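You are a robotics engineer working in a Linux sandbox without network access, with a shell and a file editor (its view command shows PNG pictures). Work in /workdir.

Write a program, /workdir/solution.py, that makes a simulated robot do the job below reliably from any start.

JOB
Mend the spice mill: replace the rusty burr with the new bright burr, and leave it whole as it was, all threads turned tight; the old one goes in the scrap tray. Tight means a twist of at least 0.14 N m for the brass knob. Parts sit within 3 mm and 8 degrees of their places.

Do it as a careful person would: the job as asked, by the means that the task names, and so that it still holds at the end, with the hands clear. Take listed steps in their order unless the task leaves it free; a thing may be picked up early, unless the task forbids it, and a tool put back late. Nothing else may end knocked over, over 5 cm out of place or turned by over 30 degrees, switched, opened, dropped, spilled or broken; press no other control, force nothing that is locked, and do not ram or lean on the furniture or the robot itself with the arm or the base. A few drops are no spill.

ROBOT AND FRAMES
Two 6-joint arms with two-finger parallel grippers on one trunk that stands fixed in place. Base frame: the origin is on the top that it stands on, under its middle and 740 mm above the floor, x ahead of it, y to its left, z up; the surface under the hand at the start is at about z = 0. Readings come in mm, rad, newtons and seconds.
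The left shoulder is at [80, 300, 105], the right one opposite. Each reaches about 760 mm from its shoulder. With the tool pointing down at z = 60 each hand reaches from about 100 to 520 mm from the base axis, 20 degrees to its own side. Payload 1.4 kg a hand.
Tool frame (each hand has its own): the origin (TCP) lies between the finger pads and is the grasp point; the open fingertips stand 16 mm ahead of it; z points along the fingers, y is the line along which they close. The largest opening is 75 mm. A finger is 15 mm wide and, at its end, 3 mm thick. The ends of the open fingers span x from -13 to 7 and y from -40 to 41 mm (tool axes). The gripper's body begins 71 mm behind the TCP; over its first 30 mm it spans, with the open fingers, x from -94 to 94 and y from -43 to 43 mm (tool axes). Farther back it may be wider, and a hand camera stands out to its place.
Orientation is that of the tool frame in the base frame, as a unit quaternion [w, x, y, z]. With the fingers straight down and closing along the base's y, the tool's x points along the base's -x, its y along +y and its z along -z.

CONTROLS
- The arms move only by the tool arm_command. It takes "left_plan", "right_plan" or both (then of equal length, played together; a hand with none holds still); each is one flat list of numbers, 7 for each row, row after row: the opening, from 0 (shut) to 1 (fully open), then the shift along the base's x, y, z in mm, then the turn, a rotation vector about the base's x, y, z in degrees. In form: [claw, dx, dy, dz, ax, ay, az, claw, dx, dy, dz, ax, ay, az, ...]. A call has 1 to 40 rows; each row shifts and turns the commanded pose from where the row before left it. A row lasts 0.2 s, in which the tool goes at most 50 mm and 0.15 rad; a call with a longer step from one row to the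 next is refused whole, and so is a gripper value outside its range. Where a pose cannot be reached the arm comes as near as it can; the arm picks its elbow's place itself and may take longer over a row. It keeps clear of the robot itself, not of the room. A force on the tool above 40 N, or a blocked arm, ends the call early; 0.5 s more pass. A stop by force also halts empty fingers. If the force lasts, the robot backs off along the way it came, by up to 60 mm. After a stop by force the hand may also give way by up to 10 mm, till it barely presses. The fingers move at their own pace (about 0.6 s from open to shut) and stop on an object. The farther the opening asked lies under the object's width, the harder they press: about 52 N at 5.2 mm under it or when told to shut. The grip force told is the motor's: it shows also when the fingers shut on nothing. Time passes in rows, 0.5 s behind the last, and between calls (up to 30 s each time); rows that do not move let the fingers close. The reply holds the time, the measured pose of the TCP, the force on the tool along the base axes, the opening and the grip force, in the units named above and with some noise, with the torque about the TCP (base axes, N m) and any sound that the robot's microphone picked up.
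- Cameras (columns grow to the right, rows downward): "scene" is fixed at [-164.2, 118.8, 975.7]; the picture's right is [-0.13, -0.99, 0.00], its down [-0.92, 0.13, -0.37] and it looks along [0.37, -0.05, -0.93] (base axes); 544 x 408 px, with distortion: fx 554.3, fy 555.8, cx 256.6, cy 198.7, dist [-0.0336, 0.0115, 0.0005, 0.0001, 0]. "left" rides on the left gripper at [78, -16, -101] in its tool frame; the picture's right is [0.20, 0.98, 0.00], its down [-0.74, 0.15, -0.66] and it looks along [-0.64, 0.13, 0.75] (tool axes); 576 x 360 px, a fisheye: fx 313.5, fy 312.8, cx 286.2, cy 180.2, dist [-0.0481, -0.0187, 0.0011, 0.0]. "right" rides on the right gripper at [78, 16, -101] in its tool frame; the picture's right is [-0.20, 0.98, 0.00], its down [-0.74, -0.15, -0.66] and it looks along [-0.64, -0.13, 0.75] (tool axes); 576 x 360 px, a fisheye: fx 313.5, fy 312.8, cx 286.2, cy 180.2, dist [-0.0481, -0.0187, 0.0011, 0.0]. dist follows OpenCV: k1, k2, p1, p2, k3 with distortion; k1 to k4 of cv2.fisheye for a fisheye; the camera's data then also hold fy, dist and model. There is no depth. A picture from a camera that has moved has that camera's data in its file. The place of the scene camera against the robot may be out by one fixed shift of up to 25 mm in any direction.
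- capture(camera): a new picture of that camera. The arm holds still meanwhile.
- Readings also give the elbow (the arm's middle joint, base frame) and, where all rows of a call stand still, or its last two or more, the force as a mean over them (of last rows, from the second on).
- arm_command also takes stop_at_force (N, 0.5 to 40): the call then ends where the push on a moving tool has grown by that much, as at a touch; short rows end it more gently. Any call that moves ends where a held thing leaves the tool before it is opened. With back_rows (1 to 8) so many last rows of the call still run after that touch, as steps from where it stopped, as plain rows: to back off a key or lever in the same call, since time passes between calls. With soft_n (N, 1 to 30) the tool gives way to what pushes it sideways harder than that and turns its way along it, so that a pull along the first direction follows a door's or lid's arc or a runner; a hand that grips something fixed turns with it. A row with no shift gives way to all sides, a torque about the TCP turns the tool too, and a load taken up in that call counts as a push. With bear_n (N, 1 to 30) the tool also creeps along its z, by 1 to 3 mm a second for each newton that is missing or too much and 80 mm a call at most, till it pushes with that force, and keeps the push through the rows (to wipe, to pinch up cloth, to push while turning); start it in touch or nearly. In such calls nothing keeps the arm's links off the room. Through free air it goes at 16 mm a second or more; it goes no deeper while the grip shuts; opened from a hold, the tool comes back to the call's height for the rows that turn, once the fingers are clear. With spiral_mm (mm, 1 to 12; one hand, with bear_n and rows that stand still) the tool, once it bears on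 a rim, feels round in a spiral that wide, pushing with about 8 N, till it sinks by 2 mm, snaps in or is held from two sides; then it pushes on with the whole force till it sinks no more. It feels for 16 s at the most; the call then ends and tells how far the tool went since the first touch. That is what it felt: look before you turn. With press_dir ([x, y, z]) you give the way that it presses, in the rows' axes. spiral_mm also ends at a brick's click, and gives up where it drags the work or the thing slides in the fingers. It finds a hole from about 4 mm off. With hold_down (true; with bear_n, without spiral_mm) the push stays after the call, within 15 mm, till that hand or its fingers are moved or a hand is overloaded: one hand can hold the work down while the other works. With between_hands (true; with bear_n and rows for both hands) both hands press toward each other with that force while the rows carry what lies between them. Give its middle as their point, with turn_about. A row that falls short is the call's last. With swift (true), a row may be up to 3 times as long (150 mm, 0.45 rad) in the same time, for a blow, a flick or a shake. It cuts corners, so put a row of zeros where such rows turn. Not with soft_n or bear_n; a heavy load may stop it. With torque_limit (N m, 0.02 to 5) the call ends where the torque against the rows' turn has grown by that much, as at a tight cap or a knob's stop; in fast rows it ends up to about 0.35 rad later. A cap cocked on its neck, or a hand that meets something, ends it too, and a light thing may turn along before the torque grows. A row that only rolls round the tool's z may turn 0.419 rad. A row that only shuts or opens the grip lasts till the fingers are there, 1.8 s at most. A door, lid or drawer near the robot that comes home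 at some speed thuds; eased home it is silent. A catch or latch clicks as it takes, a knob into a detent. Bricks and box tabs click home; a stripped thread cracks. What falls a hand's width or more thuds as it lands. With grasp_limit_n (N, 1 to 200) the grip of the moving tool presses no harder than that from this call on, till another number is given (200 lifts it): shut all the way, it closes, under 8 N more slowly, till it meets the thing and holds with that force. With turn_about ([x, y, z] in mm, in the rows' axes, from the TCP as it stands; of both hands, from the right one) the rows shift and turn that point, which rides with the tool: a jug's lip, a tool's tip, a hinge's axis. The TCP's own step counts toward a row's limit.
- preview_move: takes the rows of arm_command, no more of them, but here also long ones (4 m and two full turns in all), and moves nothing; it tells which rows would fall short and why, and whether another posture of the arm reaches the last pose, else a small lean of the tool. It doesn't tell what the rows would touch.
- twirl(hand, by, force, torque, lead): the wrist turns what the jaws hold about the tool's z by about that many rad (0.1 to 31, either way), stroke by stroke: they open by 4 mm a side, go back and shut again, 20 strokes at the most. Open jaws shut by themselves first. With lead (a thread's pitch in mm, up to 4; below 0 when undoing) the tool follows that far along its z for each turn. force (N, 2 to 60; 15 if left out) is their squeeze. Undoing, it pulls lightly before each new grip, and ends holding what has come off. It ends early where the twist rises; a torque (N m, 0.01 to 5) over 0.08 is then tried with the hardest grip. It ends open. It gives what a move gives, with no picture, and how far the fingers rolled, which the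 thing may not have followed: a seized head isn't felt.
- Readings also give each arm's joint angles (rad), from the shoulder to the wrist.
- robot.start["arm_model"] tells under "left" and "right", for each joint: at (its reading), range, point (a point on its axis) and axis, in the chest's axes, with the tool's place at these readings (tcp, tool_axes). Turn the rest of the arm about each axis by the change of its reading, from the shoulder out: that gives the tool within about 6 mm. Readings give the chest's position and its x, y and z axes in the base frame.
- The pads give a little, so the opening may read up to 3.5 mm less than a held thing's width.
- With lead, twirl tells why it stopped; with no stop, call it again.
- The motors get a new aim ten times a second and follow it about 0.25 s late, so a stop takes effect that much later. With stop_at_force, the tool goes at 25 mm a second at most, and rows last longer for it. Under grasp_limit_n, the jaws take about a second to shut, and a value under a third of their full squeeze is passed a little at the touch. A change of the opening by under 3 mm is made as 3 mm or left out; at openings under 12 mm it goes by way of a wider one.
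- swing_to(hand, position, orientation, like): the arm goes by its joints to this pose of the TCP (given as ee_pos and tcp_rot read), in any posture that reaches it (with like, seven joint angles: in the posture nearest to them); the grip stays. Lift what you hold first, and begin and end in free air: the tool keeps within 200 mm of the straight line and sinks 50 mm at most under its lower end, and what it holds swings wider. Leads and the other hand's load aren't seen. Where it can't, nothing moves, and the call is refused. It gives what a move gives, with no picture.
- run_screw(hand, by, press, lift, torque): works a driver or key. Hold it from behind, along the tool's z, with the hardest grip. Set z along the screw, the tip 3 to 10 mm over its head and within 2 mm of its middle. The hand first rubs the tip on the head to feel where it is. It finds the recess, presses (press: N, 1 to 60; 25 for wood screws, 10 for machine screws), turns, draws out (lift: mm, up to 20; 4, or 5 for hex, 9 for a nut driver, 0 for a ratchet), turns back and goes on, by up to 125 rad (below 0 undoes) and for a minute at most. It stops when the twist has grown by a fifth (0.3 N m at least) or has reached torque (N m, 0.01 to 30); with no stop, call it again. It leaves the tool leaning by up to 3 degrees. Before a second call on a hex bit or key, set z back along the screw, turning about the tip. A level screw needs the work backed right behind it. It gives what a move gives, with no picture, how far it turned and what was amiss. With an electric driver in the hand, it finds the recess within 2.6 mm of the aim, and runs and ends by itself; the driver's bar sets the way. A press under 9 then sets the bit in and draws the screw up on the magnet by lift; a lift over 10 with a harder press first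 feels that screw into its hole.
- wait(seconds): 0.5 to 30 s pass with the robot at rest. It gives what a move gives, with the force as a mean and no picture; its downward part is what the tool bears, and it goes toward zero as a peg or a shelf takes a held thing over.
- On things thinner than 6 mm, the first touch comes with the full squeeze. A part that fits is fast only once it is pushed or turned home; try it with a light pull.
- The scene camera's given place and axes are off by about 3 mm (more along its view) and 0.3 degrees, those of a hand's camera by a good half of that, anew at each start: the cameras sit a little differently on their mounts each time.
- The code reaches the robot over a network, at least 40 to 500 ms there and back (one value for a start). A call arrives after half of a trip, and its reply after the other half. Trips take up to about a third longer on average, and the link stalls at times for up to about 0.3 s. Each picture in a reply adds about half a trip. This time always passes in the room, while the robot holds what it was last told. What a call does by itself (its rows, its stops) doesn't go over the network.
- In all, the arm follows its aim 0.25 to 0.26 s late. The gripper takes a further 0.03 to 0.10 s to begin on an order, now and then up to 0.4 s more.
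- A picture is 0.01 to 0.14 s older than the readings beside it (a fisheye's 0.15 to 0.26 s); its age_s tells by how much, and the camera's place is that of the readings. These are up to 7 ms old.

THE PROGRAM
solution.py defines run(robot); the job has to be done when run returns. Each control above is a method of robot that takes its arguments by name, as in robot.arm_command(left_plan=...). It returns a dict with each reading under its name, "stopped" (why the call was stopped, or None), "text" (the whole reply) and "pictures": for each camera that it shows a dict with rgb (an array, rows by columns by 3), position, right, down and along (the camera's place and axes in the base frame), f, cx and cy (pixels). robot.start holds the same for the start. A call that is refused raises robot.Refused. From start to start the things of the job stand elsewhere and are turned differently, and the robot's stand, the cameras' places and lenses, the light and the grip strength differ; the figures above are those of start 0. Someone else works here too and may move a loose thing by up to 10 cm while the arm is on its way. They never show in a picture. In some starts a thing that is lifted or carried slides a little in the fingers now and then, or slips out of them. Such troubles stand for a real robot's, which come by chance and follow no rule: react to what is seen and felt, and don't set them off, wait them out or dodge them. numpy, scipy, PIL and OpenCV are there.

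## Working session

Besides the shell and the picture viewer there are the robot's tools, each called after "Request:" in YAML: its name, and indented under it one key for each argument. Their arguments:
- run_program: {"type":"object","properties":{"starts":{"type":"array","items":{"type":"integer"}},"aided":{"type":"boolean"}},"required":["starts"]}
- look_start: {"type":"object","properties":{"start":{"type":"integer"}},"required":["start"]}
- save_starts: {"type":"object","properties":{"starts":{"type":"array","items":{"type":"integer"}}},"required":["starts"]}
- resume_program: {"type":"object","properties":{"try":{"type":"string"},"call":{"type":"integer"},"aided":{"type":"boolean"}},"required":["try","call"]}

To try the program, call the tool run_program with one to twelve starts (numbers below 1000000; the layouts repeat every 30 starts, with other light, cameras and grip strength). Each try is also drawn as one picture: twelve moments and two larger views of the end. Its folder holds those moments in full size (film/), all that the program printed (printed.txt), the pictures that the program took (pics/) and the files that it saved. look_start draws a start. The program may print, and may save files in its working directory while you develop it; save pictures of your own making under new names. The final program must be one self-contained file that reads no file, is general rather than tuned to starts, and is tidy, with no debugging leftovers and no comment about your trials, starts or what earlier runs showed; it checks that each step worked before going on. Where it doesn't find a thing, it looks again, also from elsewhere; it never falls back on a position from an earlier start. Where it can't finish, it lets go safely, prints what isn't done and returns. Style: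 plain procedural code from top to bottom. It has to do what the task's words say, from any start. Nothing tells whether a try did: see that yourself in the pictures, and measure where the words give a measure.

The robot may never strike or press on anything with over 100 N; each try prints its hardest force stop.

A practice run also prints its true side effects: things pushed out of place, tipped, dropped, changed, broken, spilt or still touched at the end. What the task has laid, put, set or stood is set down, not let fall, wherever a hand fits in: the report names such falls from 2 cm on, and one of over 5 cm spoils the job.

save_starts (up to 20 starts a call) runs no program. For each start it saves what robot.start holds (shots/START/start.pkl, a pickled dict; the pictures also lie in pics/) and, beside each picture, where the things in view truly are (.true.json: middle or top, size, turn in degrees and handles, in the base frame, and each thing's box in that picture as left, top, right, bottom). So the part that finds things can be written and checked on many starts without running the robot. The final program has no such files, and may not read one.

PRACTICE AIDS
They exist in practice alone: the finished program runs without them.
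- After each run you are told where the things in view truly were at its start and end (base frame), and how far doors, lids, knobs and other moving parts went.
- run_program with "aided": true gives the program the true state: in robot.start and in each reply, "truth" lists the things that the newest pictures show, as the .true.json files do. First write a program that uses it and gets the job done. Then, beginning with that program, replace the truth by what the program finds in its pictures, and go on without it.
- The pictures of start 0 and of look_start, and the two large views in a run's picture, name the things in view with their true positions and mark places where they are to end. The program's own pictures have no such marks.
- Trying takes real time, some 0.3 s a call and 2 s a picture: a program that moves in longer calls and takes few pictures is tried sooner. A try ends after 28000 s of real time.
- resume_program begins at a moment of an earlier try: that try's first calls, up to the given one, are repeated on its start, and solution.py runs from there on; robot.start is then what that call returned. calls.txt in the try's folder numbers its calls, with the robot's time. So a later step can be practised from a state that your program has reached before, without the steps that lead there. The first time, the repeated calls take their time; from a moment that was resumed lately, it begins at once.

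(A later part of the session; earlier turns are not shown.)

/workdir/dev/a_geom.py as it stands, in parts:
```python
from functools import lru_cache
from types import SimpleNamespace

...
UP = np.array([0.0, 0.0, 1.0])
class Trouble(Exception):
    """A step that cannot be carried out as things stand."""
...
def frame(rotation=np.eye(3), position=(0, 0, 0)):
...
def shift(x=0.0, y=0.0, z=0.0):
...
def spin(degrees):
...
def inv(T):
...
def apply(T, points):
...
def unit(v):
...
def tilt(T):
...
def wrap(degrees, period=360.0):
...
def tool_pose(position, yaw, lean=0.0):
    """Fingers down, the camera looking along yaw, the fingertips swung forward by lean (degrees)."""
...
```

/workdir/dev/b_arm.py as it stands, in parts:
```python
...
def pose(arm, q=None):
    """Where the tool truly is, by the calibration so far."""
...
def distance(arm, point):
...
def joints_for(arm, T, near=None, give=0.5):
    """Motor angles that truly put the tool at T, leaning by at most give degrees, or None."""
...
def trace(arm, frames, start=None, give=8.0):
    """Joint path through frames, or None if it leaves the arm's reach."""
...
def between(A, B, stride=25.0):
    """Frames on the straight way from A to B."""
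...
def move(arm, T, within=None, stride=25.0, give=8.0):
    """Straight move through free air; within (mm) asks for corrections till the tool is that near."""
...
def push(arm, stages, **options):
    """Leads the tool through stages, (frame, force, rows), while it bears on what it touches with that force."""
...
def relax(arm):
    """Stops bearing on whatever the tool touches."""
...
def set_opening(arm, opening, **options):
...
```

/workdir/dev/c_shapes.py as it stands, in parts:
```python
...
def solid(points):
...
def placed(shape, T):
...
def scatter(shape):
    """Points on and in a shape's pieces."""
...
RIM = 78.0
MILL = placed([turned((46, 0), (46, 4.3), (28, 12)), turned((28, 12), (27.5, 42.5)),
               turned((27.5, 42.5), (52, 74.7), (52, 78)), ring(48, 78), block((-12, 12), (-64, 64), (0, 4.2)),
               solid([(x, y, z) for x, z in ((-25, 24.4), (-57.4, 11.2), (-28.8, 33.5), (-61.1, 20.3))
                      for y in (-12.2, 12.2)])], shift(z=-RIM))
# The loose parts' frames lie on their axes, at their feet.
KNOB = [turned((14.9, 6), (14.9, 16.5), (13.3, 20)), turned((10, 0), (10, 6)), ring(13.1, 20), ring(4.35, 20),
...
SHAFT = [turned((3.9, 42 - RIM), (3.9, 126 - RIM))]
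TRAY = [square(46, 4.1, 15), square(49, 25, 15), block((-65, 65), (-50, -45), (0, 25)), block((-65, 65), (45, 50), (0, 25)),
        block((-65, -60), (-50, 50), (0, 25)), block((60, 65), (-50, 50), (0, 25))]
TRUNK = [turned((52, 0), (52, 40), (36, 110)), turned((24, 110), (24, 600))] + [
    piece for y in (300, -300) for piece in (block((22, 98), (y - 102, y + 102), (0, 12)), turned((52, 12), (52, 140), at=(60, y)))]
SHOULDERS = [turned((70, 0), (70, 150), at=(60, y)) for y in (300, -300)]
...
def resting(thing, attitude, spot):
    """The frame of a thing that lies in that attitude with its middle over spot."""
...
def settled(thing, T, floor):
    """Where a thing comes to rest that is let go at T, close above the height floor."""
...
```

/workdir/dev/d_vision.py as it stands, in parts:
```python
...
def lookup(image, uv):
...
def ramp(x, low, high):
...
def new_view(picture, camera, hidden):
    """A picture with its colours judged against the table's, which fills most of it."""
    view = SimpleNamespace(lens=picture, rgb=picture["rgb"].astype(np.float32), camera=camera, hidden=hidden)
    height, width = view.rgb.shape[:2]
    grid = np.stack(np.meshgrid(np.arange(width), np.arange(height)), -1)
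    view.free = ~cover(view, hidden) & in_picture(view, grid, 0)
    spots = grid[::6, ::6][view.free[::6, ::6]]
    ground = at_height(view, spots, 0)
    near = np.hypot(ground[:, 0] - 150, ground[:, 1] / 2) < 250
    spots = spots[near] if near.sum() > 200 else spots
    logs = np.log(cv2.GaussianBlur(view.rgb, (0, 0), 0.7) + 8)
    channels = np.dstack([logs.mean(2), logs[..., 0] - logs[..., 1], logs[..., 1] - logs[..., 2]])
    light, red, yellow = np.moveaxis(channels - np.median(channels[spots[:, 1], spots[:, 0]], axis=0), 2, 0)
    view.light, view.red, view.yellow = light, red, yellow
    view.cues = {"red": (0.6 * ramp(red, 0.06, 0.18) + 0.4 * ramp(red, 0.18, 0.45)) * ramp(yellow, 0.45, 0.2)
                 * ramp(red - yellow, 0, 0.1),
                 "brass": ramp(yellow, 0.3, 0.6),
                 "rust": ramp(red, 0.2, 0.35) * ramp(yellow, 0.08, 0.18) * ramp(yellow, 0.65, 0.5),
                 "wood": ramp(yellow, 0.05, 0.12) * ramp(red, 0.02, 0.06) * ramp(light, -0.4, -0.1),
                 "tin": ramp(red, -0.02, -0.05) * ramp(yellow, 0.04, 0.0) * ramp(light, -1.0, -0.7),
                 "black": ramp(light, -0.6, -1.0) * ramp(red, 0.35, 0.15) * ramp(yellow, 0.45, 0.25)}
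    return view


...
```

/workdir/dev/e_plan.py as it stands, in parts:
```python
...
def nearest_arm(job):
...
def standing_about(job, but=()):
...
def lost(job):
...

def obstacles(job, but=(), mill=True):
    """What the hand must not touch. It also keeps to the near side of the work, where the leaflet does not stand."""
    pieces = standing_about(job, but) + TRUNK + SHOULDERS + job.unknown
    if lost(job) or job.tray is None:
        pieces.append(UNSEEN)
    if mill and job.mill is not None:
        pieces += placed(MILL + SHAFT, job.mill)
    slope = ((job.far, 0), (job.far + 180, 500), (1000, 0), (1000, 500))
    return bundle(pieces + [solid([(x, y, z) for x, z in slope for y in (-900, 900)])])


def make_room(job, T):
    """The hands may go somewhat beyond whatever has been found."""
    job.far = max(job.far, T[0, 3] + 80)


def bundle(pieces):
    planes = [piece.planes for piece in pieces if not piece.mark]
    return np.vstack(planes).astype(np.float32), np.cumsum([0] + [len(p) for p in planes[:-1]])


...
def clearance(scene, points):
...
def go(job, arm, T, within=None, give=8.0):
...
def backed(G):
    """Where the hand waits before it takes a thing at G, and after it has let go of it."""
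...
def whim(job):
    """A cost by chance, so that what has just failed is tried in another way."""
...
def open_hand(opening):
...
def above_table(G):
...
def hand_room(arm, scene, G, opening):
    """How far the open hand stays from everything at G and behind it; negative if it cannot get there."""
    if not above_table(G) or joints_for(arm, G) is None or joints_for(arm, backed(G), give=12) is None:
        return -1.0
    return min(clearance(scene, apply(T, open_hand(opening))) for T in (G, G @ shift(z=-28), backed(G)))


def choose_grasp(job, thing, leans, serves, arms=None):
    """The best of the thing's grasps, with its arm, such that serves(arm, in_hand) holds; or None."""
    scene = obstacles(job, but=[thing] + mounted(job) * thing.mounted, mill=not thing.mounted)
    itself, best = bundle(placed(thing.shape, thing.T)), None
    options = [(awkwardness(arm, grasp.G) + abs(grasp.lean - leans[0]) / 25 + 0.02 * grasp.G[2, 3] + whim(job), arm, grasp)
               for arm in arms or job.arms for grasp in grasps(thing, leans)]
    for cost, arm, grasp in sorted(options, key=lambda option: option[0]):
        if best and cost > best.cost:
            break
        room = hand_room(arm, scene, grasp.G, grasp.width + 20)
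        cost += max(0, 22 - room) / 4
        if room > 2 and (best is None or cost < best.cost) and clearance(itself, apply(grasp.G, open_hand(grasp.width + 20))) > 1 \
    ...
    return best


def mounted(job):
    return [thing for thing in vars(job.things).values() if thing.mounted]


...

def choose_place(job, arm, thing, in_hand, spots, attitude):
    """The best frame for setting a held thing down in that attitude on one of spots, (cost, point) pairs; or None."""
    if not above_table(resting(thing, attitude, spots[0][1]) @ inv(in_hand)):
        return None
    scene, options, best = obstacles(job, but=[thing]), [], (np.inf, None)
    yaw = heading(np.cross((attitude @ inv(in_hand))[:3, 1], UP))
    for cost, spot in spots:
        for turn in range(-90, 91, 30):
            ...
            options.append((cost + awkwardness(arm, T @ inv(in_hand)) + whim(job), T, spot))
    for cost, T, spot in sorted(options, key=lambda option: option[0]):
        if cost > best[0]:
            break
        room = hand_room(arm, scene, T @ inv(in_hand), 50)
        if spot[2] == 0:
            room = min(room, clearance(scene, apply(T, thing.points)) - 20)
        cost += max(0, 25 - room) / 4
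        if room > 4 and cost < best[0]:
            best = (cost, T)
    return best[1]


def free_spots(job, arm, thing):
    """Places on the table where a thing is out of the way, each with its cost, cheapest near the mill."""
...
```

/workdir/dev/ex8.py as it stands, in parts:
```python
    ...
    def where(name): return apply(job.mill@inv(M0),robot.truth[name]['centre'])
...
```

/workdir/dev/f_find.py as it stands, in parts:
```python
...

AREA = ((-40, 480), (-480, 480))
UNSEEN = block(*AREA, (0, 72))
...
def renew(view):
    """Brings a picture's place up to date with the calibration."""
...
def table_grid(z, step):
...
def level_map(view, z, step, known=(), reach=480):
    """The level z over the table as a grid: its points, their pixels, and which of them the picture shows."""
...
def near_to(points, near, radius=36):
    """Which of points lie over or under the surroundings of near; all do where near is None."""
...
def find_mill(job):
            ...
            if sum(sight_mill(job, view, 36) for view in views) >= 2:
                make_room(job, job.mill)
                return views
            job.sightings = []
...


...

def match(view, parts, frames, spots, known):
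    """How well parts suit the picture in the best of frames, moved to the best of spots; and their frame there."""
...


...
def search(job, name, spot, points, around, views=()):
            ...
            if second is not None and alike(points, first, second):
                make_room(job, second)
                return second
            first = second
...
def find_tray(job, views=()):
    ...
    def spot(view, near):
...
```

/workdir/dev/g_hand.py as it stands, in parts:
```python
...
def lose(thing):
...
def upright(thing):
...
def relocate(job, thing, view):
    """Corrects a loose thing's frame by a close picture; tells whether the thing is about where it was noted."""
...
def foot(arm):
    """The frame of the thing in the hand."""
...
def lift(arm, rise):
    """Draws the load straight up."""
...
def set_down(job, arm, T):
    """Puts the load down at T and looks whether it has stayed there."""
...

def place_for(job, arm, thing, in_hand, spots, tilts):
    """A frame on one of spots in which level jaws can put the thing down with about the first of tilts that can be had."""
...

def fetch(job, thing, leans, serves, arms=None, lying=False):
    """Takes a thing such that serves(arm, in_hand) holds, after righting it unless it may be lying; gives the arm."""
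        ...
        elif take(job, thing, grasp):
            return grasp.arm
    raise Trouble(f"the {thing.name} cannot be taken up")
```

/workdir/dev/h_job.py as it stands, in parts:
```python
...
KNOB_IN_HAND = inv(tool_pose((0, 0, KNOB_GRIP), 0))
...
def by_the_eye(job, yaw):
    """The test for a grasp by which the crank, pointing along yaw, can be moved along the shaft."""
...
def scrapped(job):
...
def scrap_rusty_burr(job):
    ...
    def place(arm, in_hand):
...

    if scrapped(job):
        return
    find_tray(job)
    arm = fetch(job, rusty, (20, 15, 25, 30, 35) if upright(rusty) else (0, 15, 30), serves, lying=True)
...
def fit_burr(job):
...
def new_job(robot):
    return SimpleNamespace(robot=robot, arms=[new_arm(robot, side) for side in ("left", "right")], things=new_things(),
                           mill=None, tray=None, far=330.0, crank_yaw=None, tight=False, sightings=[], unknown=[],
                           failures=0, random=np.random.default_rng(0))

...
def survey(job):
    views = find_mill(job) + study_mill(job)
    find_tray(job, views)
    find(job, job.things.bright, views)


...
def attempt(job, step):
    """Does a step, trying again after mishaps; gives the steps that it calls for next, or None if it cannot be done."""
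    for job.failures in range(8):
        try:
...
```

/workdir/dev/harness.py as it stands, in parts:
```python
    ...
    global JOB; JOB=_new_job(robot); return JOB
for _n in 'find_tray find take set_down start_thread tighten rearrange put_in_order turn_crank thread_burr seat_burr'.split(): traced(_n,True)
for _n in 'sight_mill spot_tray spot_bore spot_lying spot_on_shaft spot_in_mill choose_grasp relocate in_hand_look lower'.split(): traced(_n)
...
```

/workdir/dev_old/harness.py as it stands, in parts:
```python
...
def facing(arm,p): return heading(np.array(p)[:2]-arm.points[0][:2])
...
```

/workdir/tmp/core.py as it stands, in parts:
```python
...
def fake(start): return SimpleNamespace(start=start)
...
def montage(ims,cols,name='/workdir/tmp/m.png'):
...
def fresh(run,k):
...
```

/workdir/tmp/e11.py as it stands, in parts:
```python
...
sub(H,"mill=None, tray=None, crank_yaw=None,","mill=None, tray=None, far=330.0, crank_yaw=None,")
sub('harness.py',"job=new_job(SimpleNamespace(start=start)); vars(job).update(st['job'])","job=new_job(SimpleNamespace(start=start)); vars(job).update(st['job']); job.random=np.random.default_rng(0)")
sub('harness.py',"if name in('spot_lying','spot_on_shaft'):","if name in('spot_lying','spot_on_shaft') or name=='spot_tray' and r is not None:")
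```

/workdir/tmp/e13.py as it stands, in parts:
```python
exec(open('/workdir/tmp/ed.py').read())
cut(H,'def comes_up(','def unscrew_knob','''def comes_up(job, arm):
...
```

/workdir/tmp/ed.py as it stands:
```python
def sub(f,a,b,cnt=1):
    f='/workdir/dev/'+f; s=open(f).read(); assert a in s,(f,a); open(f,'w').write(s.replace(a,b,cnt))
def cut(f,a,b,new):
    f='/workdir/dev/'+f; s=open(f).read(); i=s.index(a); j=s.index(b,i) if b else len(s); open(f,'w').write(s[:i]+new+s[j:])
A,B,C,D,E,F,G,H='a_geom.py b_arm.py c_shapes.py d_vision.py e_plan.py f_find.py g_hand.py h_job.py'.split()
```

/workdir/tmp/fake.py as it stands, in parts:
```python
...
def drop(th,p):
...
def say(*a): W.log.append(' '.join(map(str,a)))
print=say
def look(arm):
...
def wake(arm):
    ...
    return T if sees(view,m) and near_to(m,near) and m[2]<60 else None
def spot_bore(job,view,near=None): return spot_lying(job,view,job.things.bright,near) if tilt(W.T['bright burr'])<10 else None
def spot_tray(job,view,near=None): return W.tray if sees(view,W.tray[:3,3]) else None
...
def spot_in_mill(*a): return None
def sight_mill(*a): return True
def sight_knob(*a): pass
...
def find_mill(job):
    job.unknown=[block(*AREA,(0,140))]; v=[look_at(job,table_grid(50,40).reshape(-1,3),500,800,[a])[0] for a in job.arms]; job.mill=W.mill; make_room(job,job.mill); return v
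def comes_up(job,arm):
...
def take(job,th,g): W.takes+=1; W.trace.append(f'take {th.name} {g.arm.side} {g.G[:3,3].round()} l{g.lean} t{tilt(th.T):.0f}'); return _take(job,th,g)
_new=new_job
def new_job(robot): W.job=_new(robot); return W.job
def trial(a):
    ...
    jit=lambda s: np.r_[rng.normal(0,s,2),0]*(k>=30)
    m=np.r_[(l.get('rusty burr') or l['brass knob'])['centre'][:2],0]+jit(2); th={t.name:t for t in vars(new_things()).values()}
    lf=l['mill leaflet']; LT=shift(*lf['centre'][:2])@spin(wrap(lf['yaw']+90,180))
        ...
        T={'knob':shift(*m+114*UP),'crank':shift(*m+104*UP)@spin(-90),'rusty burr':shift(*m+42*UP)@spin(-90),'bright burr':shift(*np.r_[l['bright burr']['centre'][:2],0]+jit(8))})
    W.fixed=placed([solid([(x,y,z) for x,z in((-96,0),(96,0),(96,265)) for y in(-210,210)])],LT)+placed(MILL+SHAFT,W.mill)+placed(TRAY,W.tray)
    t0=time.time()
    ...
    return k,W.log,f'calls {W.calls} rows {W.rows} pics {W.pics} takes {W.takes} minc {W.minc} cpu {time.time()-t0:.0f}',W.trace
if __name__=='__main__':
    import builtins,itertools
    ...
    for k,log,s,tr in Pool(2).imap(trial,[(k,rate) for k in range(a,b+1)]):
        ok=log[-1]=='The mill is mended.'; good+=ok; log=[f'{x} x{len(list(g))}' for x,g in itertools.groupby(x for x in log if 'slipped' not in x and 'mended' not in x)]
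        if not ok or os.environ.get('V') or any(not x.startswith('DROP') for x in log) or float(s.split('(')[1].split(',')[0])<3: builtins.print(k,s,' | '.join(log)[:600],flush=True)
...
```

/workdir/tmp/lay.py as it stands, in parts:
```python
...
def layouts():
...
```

```bash
cd /workdir; cat > tmp/e14.py <<'EOF'
exec(open('/workdir/tmp/ed.py').read())
sub(C,'''# The loose parts' frames''','''HOLLOW_MILL = MILL[:2] + MILL[4:] + [
    solid([(r * np.cos(a), r * np.sin(a), z - RIM) for r, z in ((23, 43), (27.5, 43), (52, 74.7), (52, 78), (48, 78))
           for a in np.radians([first, first + 20])]) for first in range(0, 360, 20)]
# The loose parts' frames''')
cut(E,'def obstacles(','def make_room','''def obstacles(job, but=(), mill=MILL + SHAFT):
    """What the hand must not touch. It also keeps to the near side of the work, where the leaflet does not stand."""
    pieces = standing_about(job, but) + TRUNK + SHOULDERS + job.unknown
    if lost(job) or job.tray is None:
        pieces.append(UNSEEN)
    if job.mill is not None:
        pieces += placed(mill, job.mill)
    slope = ((job.far, 0), (job.far + 180, 500), (1000, 0), (1000, 500))
    return bundle(pieces + [solid([(x, y, z) for x, z in slope for y in (-900, 900)])])


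''')
sub(E,"mill=not thing.mounted)","mill=[] if thing.mounted else HOLLOW_MILL + SHAFT)")
sub(E,'''def choose_place(job, arm, thing, in_hand, spots, attitude):
    """The best frame for setting a held thing down in that attitude on one of spots, (cost, point) pairs; or None."""
    if not above_table(resting(thing, attitude, spots[0][1]) @ inv(in_hand)):
        return None
    scene, options, best = obstacles(job, but=[thing]), [], (np.inf, None)
''','''def places(job, arm, thing, in_hand, spots, attitude):
    """Frames, the best first, for setting a held thing down in that attitude on one of spots, (cost, point) pairs."""
    if not above_table(resting(thing, attitude, spots[0][1]) @ inv(in_hand)):
        return
    scene, options, waiting = obstacles(job, but=[thing]), [], []
''')
cut(E,'''    for cost, T, spot in sorted(options''','def free_spots','''    for cost, T, spot in sorted(options, key=lambda option: option[0]):
        while waiting and waiting[0][0] < cost:
            yield waiting.pop(0)[1]
        room = hand_room(arm, scene, T @ inv(in_hand), 50)
        if spot[2] == 0:
            room = min(room, clearance(scene, apply(T, thing.points)) - 20)
        if room > 4:
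            insort(waiting, (cost + max(0, 25 - room) / 4, T), key=lambda option: option[0])
    yield from (T for _, T in waiting)


''')
sub(A,"from functools import lru_cache\n","from bisect import insort\nfrom functools import lru_cache\nfrom itertools import islice\n")
cut(G,'def place_for(','def fetch(','''def place_for(job, arm, thing, in_hand, spots, tilts, liked=lambda T: True):
    """A frame on one of spots in which level jaws can put the thing down with about the first of tilts that can be had."""
    attitudes = [frame((tool_pose((0, 0, 0), 0, lean) @ in_hand)[:3, :3]) for lean in range(-56, 61, 2)]
    attitudes = [T for T in attitudes if abs(apply(T, thing.middle * (1, 1, 0))[2]) < 15]
    for wanted in tilts:
        for attitude in sorted(attitudes, key=lambda T: abs(tilt(T) - wanted))[::2]:
            if abs(tilt(attitude) - wanted) < 17:
                options = places(job, arm, thing, in_hand, spots, attitude)
                first = next(options, None)
                if first is not None:
                    return first if liked(first) else next(filter(liked, islice(options, 0, 160, 4)), first)
    return None


def righting_grasp(job, thing):
    """A grasp by which a fallen thing can be turned a quarter turn toward upright, or None."""
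    def rights(arm, in_hand):
        return place_for(job, arm, thing, in_hand, free_spots(job, arm, thing), [90 * (tilt(thing.T) > 130)]) is not None

    return choose_grasp(job, thing, (44, 38, 32, -34, -28), rights)


def park(job, arm):
    """Puts the load down on the table: upright, or else such that it can be righted next."""
    def handy(T):
        thing.T = settled(thing, T, 0)
        return upright(thing) or righting_grasp(job, thing) is not None

    thing = arm.load
    T = place_for(job, arm, thing, thing.in_hand, free_spots(job, arm, thing), map(tilt, [*thing.rests, foot(arm)]), handy)
    if T is None:
        raise Trouble(f"there is no free place for the {thing.name}")
    set_down(job, arm, T)


def rearrange(job, thing):
    """Turns a fallen thing toward upright; where no hand can do that, moves it to a better place."""
    grasp = None if upright(thing) else righting_grasp(job, thing)
    grasp = grasp or choose_grasp(job, thing, (0, 15, -15, 30, -30, 44), lambda *_: True)
    if grasp is None:
        raise Trouble(f"no hand can take the {thing.name} where it lies")
    if take(job, thing, grasp):
        lift(grasp.arm, 25)
        park(job, grasp.arm)


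''')
EOF
python3 tmp/e14.py; python3 --version; cat > tmp/fake2.py <<'EOF'
# one dropped thing, then fetch: fake2.py first last
exec(open('/workdir/tmp/fake.py').read().split("if __name__")[0])
def run(robot):
    job=new_job(robot); t=job.things; rng=W.rng
    for a in job.arms: wake(a)
    job.mill,job.tray,job.crank_yaw=W.mill,W.tray,-90; make_room(job,W.tray); make_room(job,W.T['bright burr'])
    for th in vars(t).values(): th.T=W.T[th.name]; th.mounted=th is not t.bright
    arm=nearest_arm(job); stage=os.environ.get('S') or ['knob','crank','rusty','bright'][W.k%4]
    def put(th,in_hand): th.mounted=False; th.T=W.T[th.name]=place_for(job,arm,th,in_hand,free_spots(job,arm,th),[0])
    if stage!='knob': put(t.knob,KNOB_IN_HAND)
    if stage in('rusty','bright'): put(t.crank,inv(tool_pose((0,0,16),0)))
    if stage=='bright': t.rusty.mounted=False; t.rusty.T=W.T['rusty burr']=W.tray@shift(z=4)
    th=getattr(t,stage); drop(th,W.mill[:3,3]+np.r_[rng.normal(0,30,2),0]); th.mounted=False; th.T=W.T[th.name]; make_room(job,th.T); W.log[-1]+=f' r{np.linalg.norm(apply(th.T,th.middle)[:2]-W.mill[:2,3]):.0f}'
    def step(job):
        if stage=='rusty': return scrap_rusty_burr(job)
        if stage=='knob': fetch(job,th,(0,),lambda *_:True,[arm])
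        if stage=='crank': fetch(job,th,(0,10,20,30),by_the_eye(job,-90))
        if stage=='bright': return fit_burr(job)
    if attempt(job,step) is not None: say('The mill is mended.')
    W.log.append(W.log.pop() )
_trial=trial
def trial(k): W.k=k//30+k; return _trial((k,0))
if __name__=='__main__':
    import builtins,itertools
    a,b=int(sys.argv[1]),int(sys.argv[2]); good=0; takes=[]
    for k,log,s,tr in Pool(2).imap(trial,range(a,b+1)):
        ok=log[-1]=='The mill is mended.'; good+=ok; takes.append(len(tr)); log=[f'{x} x{len(list(g))}' for x,g in itertools.groupby(x for x in log if 'slipped' not in x and 'mended' not in x)]
        if not ok or os.environ.get('V') or len(log)>1 or len(tr)>5 or float(s.split('(')[1].split(',')[0])<-1: builtins.print(k,s[s.index('takes'):],' | '.join(log)[:300],flush=True)
        if os.environ.get('V')=='2': builtins.print('\n'.join(tr))
    builtins.print('good',good,'of',b+1-a,np.bincount(takes))
EOF
OMP_NUM_THREADS=1 timeout 575 python3 tmp/fake2.py 30 149 | cut -c1-200
```

```text
Python 3.13.15
32 takes 0 minc (99, 0, 0) cpu 24 DROP crank [157.  23.  13.] 158 r77 x1 | step: no hand can take the crank where it lies x8
35 takes 0 minc (99, 0, 0) cpu 21 DROP knob [305. 130.  20.] 180 r73 x1 | step: no hand can take the knob where it lies x8
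39 takes 0 minc (99, 0, 0) cpu 3 DROP knob [163. 120.  15.] 90 r82 x1 | step: no hand can take the knob where it lies x8
42 takes 0 minc (99, 0, 0) cpu 6 DROP bright burr [300. -55.  18.] 96 r73 x1 | step: no hand can take the bright burr where it lies x8
43 takes 0 minc (99, 0, 0) cpu 4 DROP knob [133. 158.  15.] 90 r85 x1 | step: no hand can take the knob where it lies x8
44 takes 0 minc (99, 0, 0) cpu 4 DROP crank [148.  54.  14.] 92 r76 x1 | step: no hand can take the crank where it lies x8
47 takes 0 minc (99, 0, 0) cpu 24 DROP knob [201. -82.  20.] 180 r70 x1 | step: no hand can take the knob where it lies x8
48 takes 0 minc (99, 0, 0) cpu 4 DROP crank [220. 146.  14.] 92 r59 x1 | step: no hand can take the crank where it lies x8
49 takes 0 minc (70.9, 0, 14) cpu 14 DROP rusty burr [320. 108.  18.] 96 r117 x1 | step: no hand can take the rusty burr where it lies x8
50 takes 0 minc (99, 0, 0) cpu 5 DROP bright burr [271. -57.  18.] 96 r88 x1 | step: no hand can take the bright burr where it lies x8
52 takes 0 minc (99, 0, 0) cpu 3 DROP crank [280. -30.  14.] 92 r115 x1 | step: no hand can take the crank where it lies x8
59 takes 0 minc (99, 0, 0) cpu 4 DROP knob [358.  10.  15.] 90 r118 x1 | step: no hand can take the knob where it lies x8
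63 takes 0 minc (99, 0, 0) cpu 4 DROP crank [245. 120.  14.] 92 r109 x1 | step: no hand can take the crank where it lies x8
66 takes 0 minc (99, 0, 0) cpu 17 DROP knob [275. 178.   0.] 0 r63 x1 | step: no hand can take the knob where it lies x8
67 takes 0 minc (99, 0, 0) cpu 4 DROP crank [113.  21.  14.] 92 r84 x1 | step: no hand can take the crank where it lies x8
69 takes 96 minc (5.5, 3, 833) cpu 251 DROP bright burr [258.  41.   0.] 0 r73 x1 | step: the bright burr cannot be taken up x8
70 takes 0 minc (99, 0, 0) cpu 4 DROP knob [228.  81.  15.] 90 r71 x1 | step: no hand can take the knob where it lies x8
71 takes 0 minc (99, 0, 0) cpu 3 DROP crank [274. -54.  14.] 92 r109 x1 | step: no hand can take the crank where it lies x8
73 takes 0 minc (99, 0, 0) cpu 7 DROP bright burr [202. -15.  18.] 96 r84 x1 | step: no hand can take the bright burr where it lies x8
79 takes 2 minc (-3.5, 3, 14) cpu 6 DROP crank [135. 114.   0.] 0 r84 x1
80 takes 0 minc (36.1, 3, 32) cpu 15 DROP rusty burr [219.  28.  18.] 96 r55 x1 | step: no hand can take the rusty burr where it lies x8
82 takes 0 minc (99, 0, 0) cpu 4 DROP knob [281. -68.  15.] 90 r106 x1 | step: no hand can take the knob where it lies x8
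86 takes 4 minc (-4.3, 13, 14) cpu 9 DROP knob [256. -41.  20.] 180 r75 x1
94 takes 20 minc (9.8, 3, 14) cpu 53 DROP crank [324.  56.  13.] 158 r76 x1 | step: the crank cannot be taken up x1
```

```bash
cd /workdir; cat > tmp/e15.py <<'EOF'
exec(open('/workdir/tmp/ed.py').read())
sub(E,'''def mounted(job):''','''def choose_shove(job, thing):
    """An arm, the frames in which its shut fingers begin and end a push that frees the thing, and the push; or None."""
    scene, itself = obstacles(job, but=[thing], mill=HOLLOW_MILL + SHAFT), bundle(placed(thing.shape, thing.T))
    points, hand, ways = apply(thing.T, thing.points), open_hand(0), []
    middle = np.r_[points[:, :2].mean(0), points[:, 2].min() + 1.5]
    for way in [length * spin(yaw)[:3, 0] for length in (30, 60) for yaw in range(0, 360, 20)]:
        gaps = [clearance(scene, points + part * way) for part in (0, 0.2, 0.5, 1)]
        remoteness = min(abs(distance(arm, middle + way) - 260) for arm in job.arms)
        if min(gaps) > min(gaps[0], 5) - 2:
            ways.append((remoteness / 5 - min(gaps[-1], 70) + 10 * whim(job), way))
    for _, way in sorted(ways, key=lambda option: option[0]):
        for arm in sorted(job.arms, key=lambda arm: distance(arm, middle)):
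            for turn, lean in product((0, 30, -30, 60, -60, 90, -90), (0, 20, -20, 40, -33)):
                G = tool_pose(middle, facing(arm, middle) + turn, lean) @ shift(z=-16)
                starts = (shift(*-back * unit(way)) @ G for back in range(15, 70, 4))
                first = next((T for T in starts if clearance(itself, apply(T, hand)) > 6), None)
                if first is not None and hand_room(arm, scene, first, 0) > 1:
                    last = shift(*way + 6 * unit(way)) @ first
                    if all(hand_room(arm, scene, T, 0) > 1 for T in between(first, last)):
                        return SimpleNamespace(arm=arm, first=first, last=last, way=way)
    return None


def mounted(job):''')
sub(A,"from itertools import islice","from itertools import islice, product")
sub(E,'''    if not above_table(G) or joints_for(arm, G) is None or joints_for(arm, backed(G), give=12) is None:
        return -1.0
    return min(clearance(scene, apply(T, open_hand(opening))) for T in (G, G @ shift(z=-28), backed(G)))
''','''    room = clearance(scene, apply(G, open_hand(opening)))
    if room < 0 or not above_table(G) or joints_for(arm, G) is None or joints_for(arm, backed(G), give=12) is None:
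        return -1.0
    return min(room, *(clearance(scene, apply(T, open_hand(opening))) for T in (G @ shift(z=-28), backed(G))))
''')
sub(G,'''def rearrange(job, thing):''','''def shove(job, thing):
    """Pushes a thing out of a narrow place with the fingertips."""
    planned, noted = choose_shove(job, thing), apply(thing.T, thing.middle)
    if planned is None:
        raise Trouble(f"no hand can get at the {thing.name} where it lies")
    arm = planned.arm
    set_opening(arm, 50)
    go(job, arm, backed(planned.first), give=13)
    if relocate(job, thing, look(arm)) and np.linalg.norm(apply(thing.T, thing.middle) - noted) < 20:
        correction = shift(*apply(thing.T, thing.middle) - noted)
        set_opening(arm, 0, grasp_limit_n=10)
        move(arm, correction @ planned.first @ shift(z=-24), within=2)
        lose(thing)
        thing.last_seen = thing.last_seen + planned.way
        push(arm, [(correction @ planned.first, 0 * UP, 6), (correction @ planned.last, 0 * UP, 16)])
        relax(arm)
        move(arm, backed(pose(arm)), stride=12, give=30)


def rearrange(job, thing):''')
sub(G,'''        raise Trouble(f"no hand can take the {thing.name} where it lies")
    if take(job, thing, grasp):''','''        shove(job, thing)
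    elif take(job, thing, grasp):''')
sub('harness.py',"rearrange put_in_order","rearrange shove put_in_order")
s=open('/workdir/tmp/fake.py').read()
s=s.replace("_new=new_job\n","""_shove=shove
def shove(job,th):
    _shove(job,th); T=W.T[th.name]; d=(th.last_seen-apply(T,th.middle))*(1,1,0); W.T[th.name]=shift(*d)@T; W.trace.append(f'shove {th.name} {d.round()}')
_new=new_job
""")
open('/workdir/tmp/fake.py','w').write(s)
s=open('/workdir/tmp/fake2.py').read()
s=s.replace("imap(trial,range(a,b+1))","imap_unordered(trial,list(map(int,sys.argv[3:])) or range(a,b+1))")
open('/workdir/tmp/fake2.py','w').write(s)
s=open('/workdir/dev/h_job.py').read()
EOF
python3 tmp/e15.py; sed -i 's/    for job.failures in range(8):/    for job.failures in range(8):/' dev/h_job.py; sed -i 's/^def run(robot):$/exec(open("\/workdir\/dev\/h_job.py").read().split("def attempt")[1].split("def withdraw")[0].replace("range(8)","range(2)").join(["def attempt",""]))\ndef run(robot):/' tmp/fake2.py; OMP_NUM_THREADS=1 V=1 timeout 575 python3 tmp/fake2.py 0 0 32 35 39 42 43 44 47 48 49 50 52 59 63 66 67 70 71 73 80 82 | cut -c1-200; OMP_NUM_THREADS=1 V=2 timeout 575 python3 tmp/fake2.py 0 0 69 | head -8| cut -c1-200;
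```

```text
35 takes 0 minc (99, 0, 0) cpu 9 DROP knob [305. 130.  20.] 180 r73 x1 | step: no hand can get at the knob where it lies x2
32 takes 5 minc (10.6, 3, 34) cpu 15 DROP crank [157.  23.  13.] 158 r77 x1
39 takes 2 minc (10.9, 3, 36) cpu 7 DROP knob [163. 120.  15.] 90 r82 x1
43 takes 3 minc (6.6, 3, 36) cpu 6 DROP knob [133. 158.  15.] 90 r85 x1
42 takes 0 minc (99, 0, 0) cpu 9 DROP bright burr [300. -55.  18.] 96 r73 x1 | step: no hand can get at the bright burr where it lies x2
47 takes 0 minc (99, 0, 0) cpu 4 DROP knob [201. -82.  20.] 180 r70 x1 | step: no hand can get at the knob where it lies x2
44 takes 0 minc (14.1, 21, 14) cpu 9 DROP crank [148.  54.  14.] 92 r76 x1 | step: no hand can get at the crank where it lies x2
48 takes 0 minc (99, 0, 0) cpu 5 DROP crank [220. 146.  14.] 92 r59 x1 | step: no hand can get at the crank where it lies x2
49 takes 1 minc (16.1, 7, 32) cpu 5 DROP rusty burr [320. 108.  18.] 96 r117 x1
50 takes 2 minc (15.5, 21, 36) cpu 5 DROP bright burr [271. -57.  18.] 96 r88 x1
52 takes 0 minc (99, 0, 0) cpu 4 DROP crank [280. -30.  14.] 92 r115 x1 | step: no hand can get at the crank where it lies x2
59 takes 3 minc (18.8, 3, 27) cpu 4 DROP knob [358.  10.  15.] 90 r118 x1
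66 takes 0 minc (99, 0, 0) cpu 7 DROP knob [275. 178.   0.] 0 r63 x1 | step: no hand can get at the knob where it lies x2
63 takes 4 minc (13.4, 13, 7) cpu 12 DROP crank [245. 120.  14.] 92 r109 x1
67 takes 2 minc (15.0, 3, 7) cpu 9 DROP crank [113.  21.  14.] 92 r84 x1
70 takes 3 minc (4.7, 15, 7) cpu 8 DROP knob [228.  81.  15.] 90 r71 x1
71 takes 0 minc (15.0, 8, 7) cpu 10 DROP crank [274. -54.  14.] 92 r109 x1 | step: no hand can get at the crank where it lies x2
73 takes 3 minc (11.0, 6, 73) cpu 20 DROP bright burr [202. -15.  18.] 96 r84 x1
82 takes 3 minc (-1.0, 12, 29) cpu 6 DROP knob [281. -68.  15.] 90 r106 x1
80 takes 1 minc (2.7, 3, 86) cpu 17 DROP rusty burr [219.  28.  18.] 96 r55 x1
good 12 of 1 [6 1 2 2 5 0 4]
69 takes 24 minc (5.6, 3, 221) cpu 43 DROP bright burr [258.  41.   0.] 0 r73 x1 | step: the bright burr cannot be taken up x2
take bright burr left [258.  41.  48.] l12 t0
take bright burr left [258.  41.  48.] l12 t0
take bright burr left [258.  41.  48.] l12 t0
take bright burr left [258.  41.  48.] l12 t0
take bright burr left [258.  41.  48.] l12 t0
take bright burr left [258.  41.  48.] l12 t0
take bright burr left [258.  41.  48.] l12 t0
```

```bash
cd /workdir; cat > tmp/c10.py <<'EOF'
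exec(open('/workdir/tmp/core.py').read())
sys.path.insert(0,'/workdir/tmp'); import lay
L=lay.layouts(); ims=[]
AREA=((-40,620),(-480,480))
for run in ['028_start0','028_start10','028_start25','028_start3','028_start6','028_start11','028_start12','028_start14','027_start1','027_start7']:
    job,_=fresh(run,12); bare=0; seen=0
    for k in range(12):
        _,view=fresh(run,k); view.arm=job.arms[view.arm.side=='right']; renew(view)
        points,uv,shown=level_map(view,0,4,reach=650)
        like=(np.abs(view.red)<0.035)&(np.abs(view.yellow)<0.07)&(np.abs(view.light)<0.5)
        b=cv2.blur(lookup(like.astype(np.float32),uv)*shown,(7,7)); bare=np.maximum(bare,b); seen=seen|shown
    im=np.dstack([bare*255,bare*255,np.where(seen,bare*255,120)]).astype(np.uint8)
    t=L[int(run.split('start')[1])%30]['mill leaflet']; a=np.radians(t['yaw']); R=np.array([[np.cos(a),-np.sin(a)],[np.sin(a),np.cos(a)]]); pts=np.array([[1,1],[1,-1],[-1,-1],[-1,1]])*np.array(t['size'][:2])/2@R.T+t['centre'][:2]
    im=np.ascontiguousarray(im); cv2.polylines(im,[((pts-(-40,-480))/4).astype(np.int32)],True,(0,255,0),1); ims.append(cv2.resize(im,None,fx=1.4,fy=1.4))
montage(ims,5)
EOF
python3 tmp/c10.py
```

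```text
(no output)
```

View /workdir/tmp/m.png

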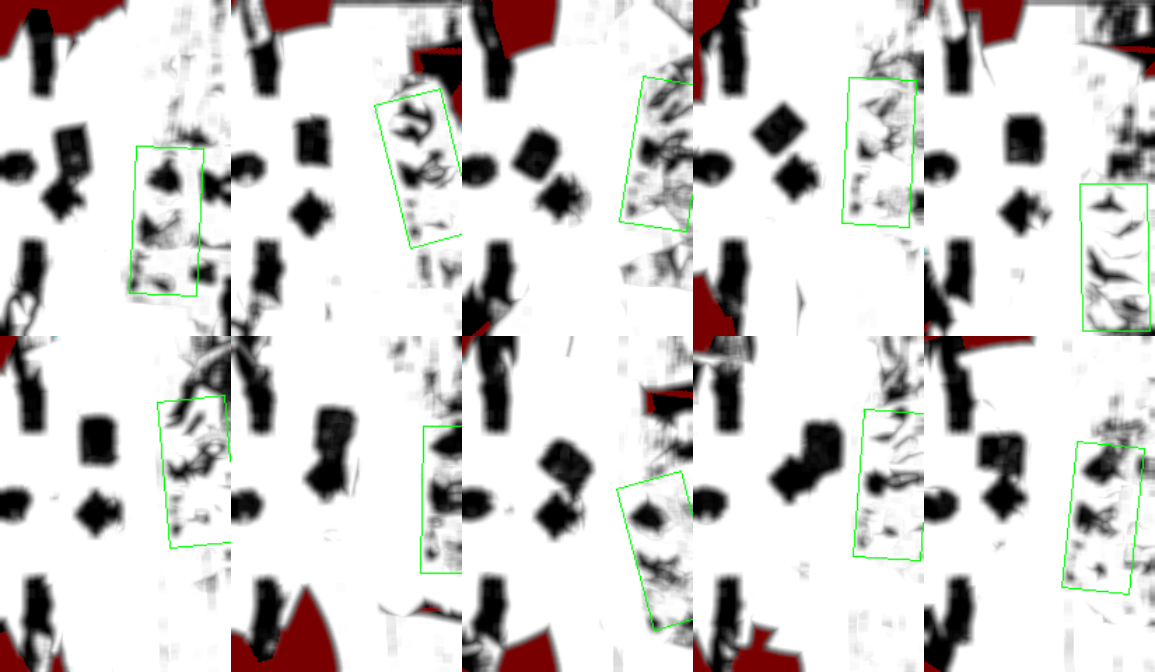

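```bash
cd /workdir; cat > tmp/c10.py <<'EOF'
exec(open('/workdir/tmp/core.py').read())
sys.path.insert(0,'/workdir/tmp'); import lay
L=lay.layouts(); ims=[]
AREA=((-40,560),(-480,480))
for run in sorted(r for r in os.listdir('runs') if r[:3] in('025','026','027','028')):
    job,_=fresh(run,16); other=0; seen=0
    if job.tray is None: continue
    for k in range(12):
        _,view=fresh(run,k); view.arm=job.arms[view.arm.side=='right']; renew(view)
        points,uv,shown=level_map(view,0,4,placed(MILL,job.mill)+TRUNK+standing_about(job),650)
        odd=np.maximum(ramp(view.yellow,-0.025,-0.05),np.maximum(ramp(view.light,0.25,0.4),ramp(view.red,0.06,0.12)))
        other=other+lookup(odd,uv)*shown; seen=seen+shown
    m=cv2.blur((other/(seen+0.5)).astype(np.float32),(9,9))
    blob=cv2.morphologyEx((m>0.5).astype(np.uint8),cv2.MORPH_OPEN,np.ones((25,7)))
    xs=points[...,0][(blob>0)&(points[...,0]>200)]
    im=np.dstack([m*255,m*255,blob*255]).astype(np.uint8)
    t=L[int(run.split('start')[1])%30]['mill leaflet']; a=np.radians(t['yaw']); R=np.array([[np.cos(a),-np.sin(a)],[np.sin(a),np.cos(a)]]); pts=np.array([[1,1],[1,-1],[-1,-1],[-1,1]])*np.array(t['size'][:2])/2@R.T+t['centre'][:2]
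    im=np.ascontiguousarray(im); cv2.polylines(im,[((pts-(-40,-480))/4).astype(np.int32)],True,(0,255,0),1); ims.append(im)
    print(run[4:],xs.min(initial=999),round(pts[:,0].min()),end=' | ')
montage(ims,8)
EOF
python3 tmp/c10.py
```

```text
start4 444 424 | start0 332 329 | start1 432 419 | start13 384 349 | start25 436 411 | start7 384 353 | start1 432 419 | start10 204 371 | start7 376 353 | start0 332 329 | start10 204 371 | start11 416 410 | start12 508 503 | start14 424 400 | start25 436 411 | start3 420 385 | start6 420 405 | 
```

View /workdir/tmp/m.png

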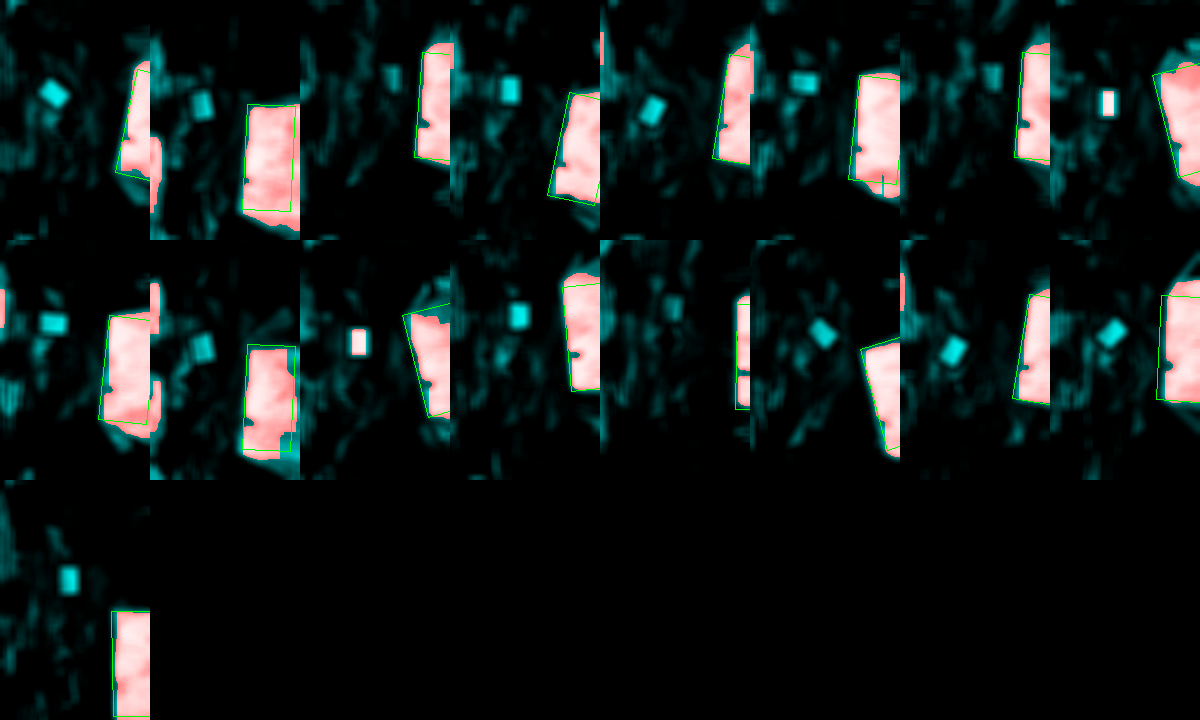

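```bash
cd /workdir; cat > tmp/e16.py <<'EOF'
exec(open('/workdir/tmp/ed.py').read())
cut(E,'def obstacles(','def bundle','''def leaning(footprint):
    """The room that is left to something which stands on footprint and leans away from the robot."""
    return solid([(x + back, y, z) for x, y in footprint for back, z in ((0, 0), (180, 500), (800, 0), (800, 500))])


def obstacles(job, but=(), mill=MILL + SHAFT):
    """What the hand must not touch."""
    pieces = standing_about(job, but) + TRUNK + SHOULDERS + job.unknown + job.background
    if lost(job) or job.tray is None:
        pieces.append(UNSEEN)
    return bundle(pieces if job.mill is None else pieces + placed(mill, job.mill))


''')
sub(F,"AREA = ((-40, 480), (-480, 480))","AREA = ((-40, 560), (-480, 480))\nNEAR_SIDE = 330.0")
sub(F,"                make_room(job, second)\n","")
sub(F,"                make_room(job, job.mill)\n","")
sub(H,"mill=None, tray=None, far=330.0, crank_yaw=None, tight=False, sightings=[], unknown=[],\n                           failures=0,","mill=None, tray=None, crank_yaw=None, tight=False, laid=False, sightings=[], unknown=[],\n                           background=[leaning([(NEAR_SIDE, -900), (NEAR_SIDE, 900)])], failures=0,")
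sub(D,'''                 "black":''','''                 "paper": np.max([ramp(yellow, -0.025, -0.05), ramp(light, 0.25, 0.4), ramp(red, 0.06, 0.12)], axis=0),
                 "black":''')
sub(F,'''def match(view''','''def map_background(job, views):
    """Notes what else stands on the table, such as the leaflet: broad patches that no picture shows as bare table."""
    points = table_grid(0, 4)
    odd, seen = 0.5 * (points[..., 0] > NEAR_SIDE), 0.5
    for view in views:
        renew(view)
        _, uv, shown = level_map(view, 0, 4, placed(MILL, job.mill) + TRUNK, 650)
        odd, seen = odd + lookup(view.cues["paper"], uv) * shown, seen + shown
    taken = (cv2.blur(odd / seen, (9, 9)) > 0.5) & (points[..., 0] > 200) & ~near_to(points, job.tray[:3, 3], 90)
    taken = cv2.dilate(cv2.morphologyEx(taken.astype(np.uint8), cv2.MORPH_OPEN, np.ones((9, 9))), np.ones((11, 11)))
    count, labels = cv2.connectedComponents(taken)
    patches = [points[labels == label][:, :2] for label in range(1, count)]
    job.background = [leaning([(AREA[0][1], -900), (AREA[0][1], 900)])]
    job.background += [leaning(patch[ConvexHull(patch).vertices]) for patch in patches if np.ptp(patch[:, 1]) > 170]


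def match(view''')
sub(H,'''    find_tray(job, views)
''','''    find_tray(job, views)
    map_background(job, views)
''')
sub(G,'''            return grasp.arm
''','''            return grasp.arm
        else:
            job.failures += 1
''')
# rusty burr must have been laid
sub(H,'''    if scrapped(job):
        return
    find_tray(job)''','''    if scrapped(job) and (job.laid or job.failures > 3):
        return
    job.laid = False
    find_tray(job)''')
sub(H,'''    set_down(job, arm, T)
    if not scrapped(job):''','''    set_down(job, arm, T)
    job.laid = True
    if not scrapped(job):''')
s=open('/workdir/tmp/fake.py').read()
s=s.replace("job.mill=W.mill; make_room(job,job.mill); return v","job.mill=W.mill; return v")
s=s.replace("def sight_mill(*a)","def map_background(job,views=()): job.background=[leaning([(560,-900),(560,900)]),leaning(apply(W.LT,[(x,y,0) for x in(-105,96) for y in(-230,230)])[:,:2])]\ndef sight_mill(*a)")
s=s.replace("    W.fixed=placed(","    W.LT=LT; W.fixed=placed(")
open('/workdir/tmp/fake.py','w').write(s)
s=open('/workdir/tmp/fake2.py').read()
s=s.replace("make_room(job,W.tray); make_room(job,W.T['bright burr'])","map_background(job)").replace(" make_room(job,th.T);","")
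open('/workdir/tmp/fake2.py','w').write(s)
EOF
python3 tmp/e16.py; cat > tmp/c10.py <<'EOF'
exec(open('/workdir/tmp/core.py').read())
sys.path.insert(0,'/workdir/tmp'); import lay
L=lay.layouts(); ims=[]
for run in sorted(r for r in os.listdir('runs') if r[:3] in('025','026','027','028')):
    job,_=fresh(run,16); V=[]
    if job.tray is None: continue
    for k in range(2,12):
        _,view=fresh(run,k); view.arm=job.arms[view.arm.side=='right']; V.append(view)
    map_background(job,V)
    t=L[int(run.split('start')[1])%30]['mill leaflet']; LT=shift(*t['centre'][:2])@spin(wrap(t['yaw']+90,180))
    sc=bundle(job.background)
    print(run[4:],len(job.background),[round(float(clearance(sc,apply(LT,[(-96,y,1)])))) for y in(-210,-100,0,100,210)],round(float(clearance(sc,apply(job.tray,scatter(TRAY))))),end=' | ')
EOF
python3 tmp/c10.py;  OMP_NUM_THREADS=1 V=1 timeout 475 python3 tmp/fake2.py 0 0 35 42 44 47 48 52 66 71 69 94 | cut -c1-200
```

```text
start4 2 [-1, -1, -1, -1, -1] 180 | start0 3 [-1, -1, -1, -1, -1] 103 | start1 3 [-1, -1, -1, -1, -1] 54 | start13 3 [-1, -1, -1, -1, -1] 152 | start25 2 [-1, -1, -1, -1, -1] 174 | start7 2 [-1, -1, -1, -1, -1] 121 | start1 2 [-1, -1, -1, -1, -1] 47 | start10 2 [-1, -1, -1, -1, -1] 117 | start7 2 [-1, -1, -1, -1, -1] 128 | start0 2 [-1, -1, -1, -1, -1] 98 | start10 2 [-1, -1, -1, -1, -1] 114 | start11 2 [-1, -1, -1, -1, -1] 94 | start12 3 [-1, -1, -1, -1, -1] 174 | start14 3 [-1, -1, -1, -1, -1] 74 | start25 2 [-1, -1, -1, -1, -1] 171 | start3 2 [-1, -1, -1, 2, 7] 104 | start6 3 [-1, -1, -1, -1, -1] 117 | 35 takes 3 minc (26.2, 3, 7) cpu 3 DROP knob [305. 130.  20.] 180 r73 x1
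44 takes 0 minc (14.1, 21, 14) cpu 8 DROP crank [148.  54.  14.] 92 r76 x1 | step: no hand can get at the crank where it lies x2
47 takes 0 minc (99, 0, 0) cpu 4 DROP knob [201. -82.  20.] 180 r70 x1 | step: no hand can get at the knob where it lies x2
48 takes 0 minc (99, 0, 0) cpu 4 DROP crank [220. 146.  14.] 92 r59 x1 | step: no hand can get at the crank where it lies x2
52 takes 3 minc (21.2, 6, 38) cpu 6 DROP crank [280. -30.  14.] 92 r115 x1
42 takes 0 minc (16.8, 3, 263) cpu 52 DROP bright burr [300. -55.  18.] 96 r73 x1 | step: the bright burr cannot be taken up x2
66 takes 24 minc (12.7, 3, 390) cpu 43 DROP knob [275. 178.   0.] 0 r63 x1 | step: the knob cannot be taken up x2
71 takes 16 minc (26.8, 15, 22) cpu 19 DROP crank [274. -54.  14.] 92 r109 x1 | step: the crank cannot be taken up x1
94 takes 5 minc (17.9, 14, 7) cpu 9 DROP crank [324.  56.  13.] 158 r76 x1
69 takes 11 minc (2.1, 3, 160) cpu 17 DROP bright burr [258.  41.   0.] 0 r73 x1
good 5 of 1 [2 1 0 2 0 1 0 0 0 0 0 1 0 0 0 0 1 0 0 0 0 0 0 0 2]
```

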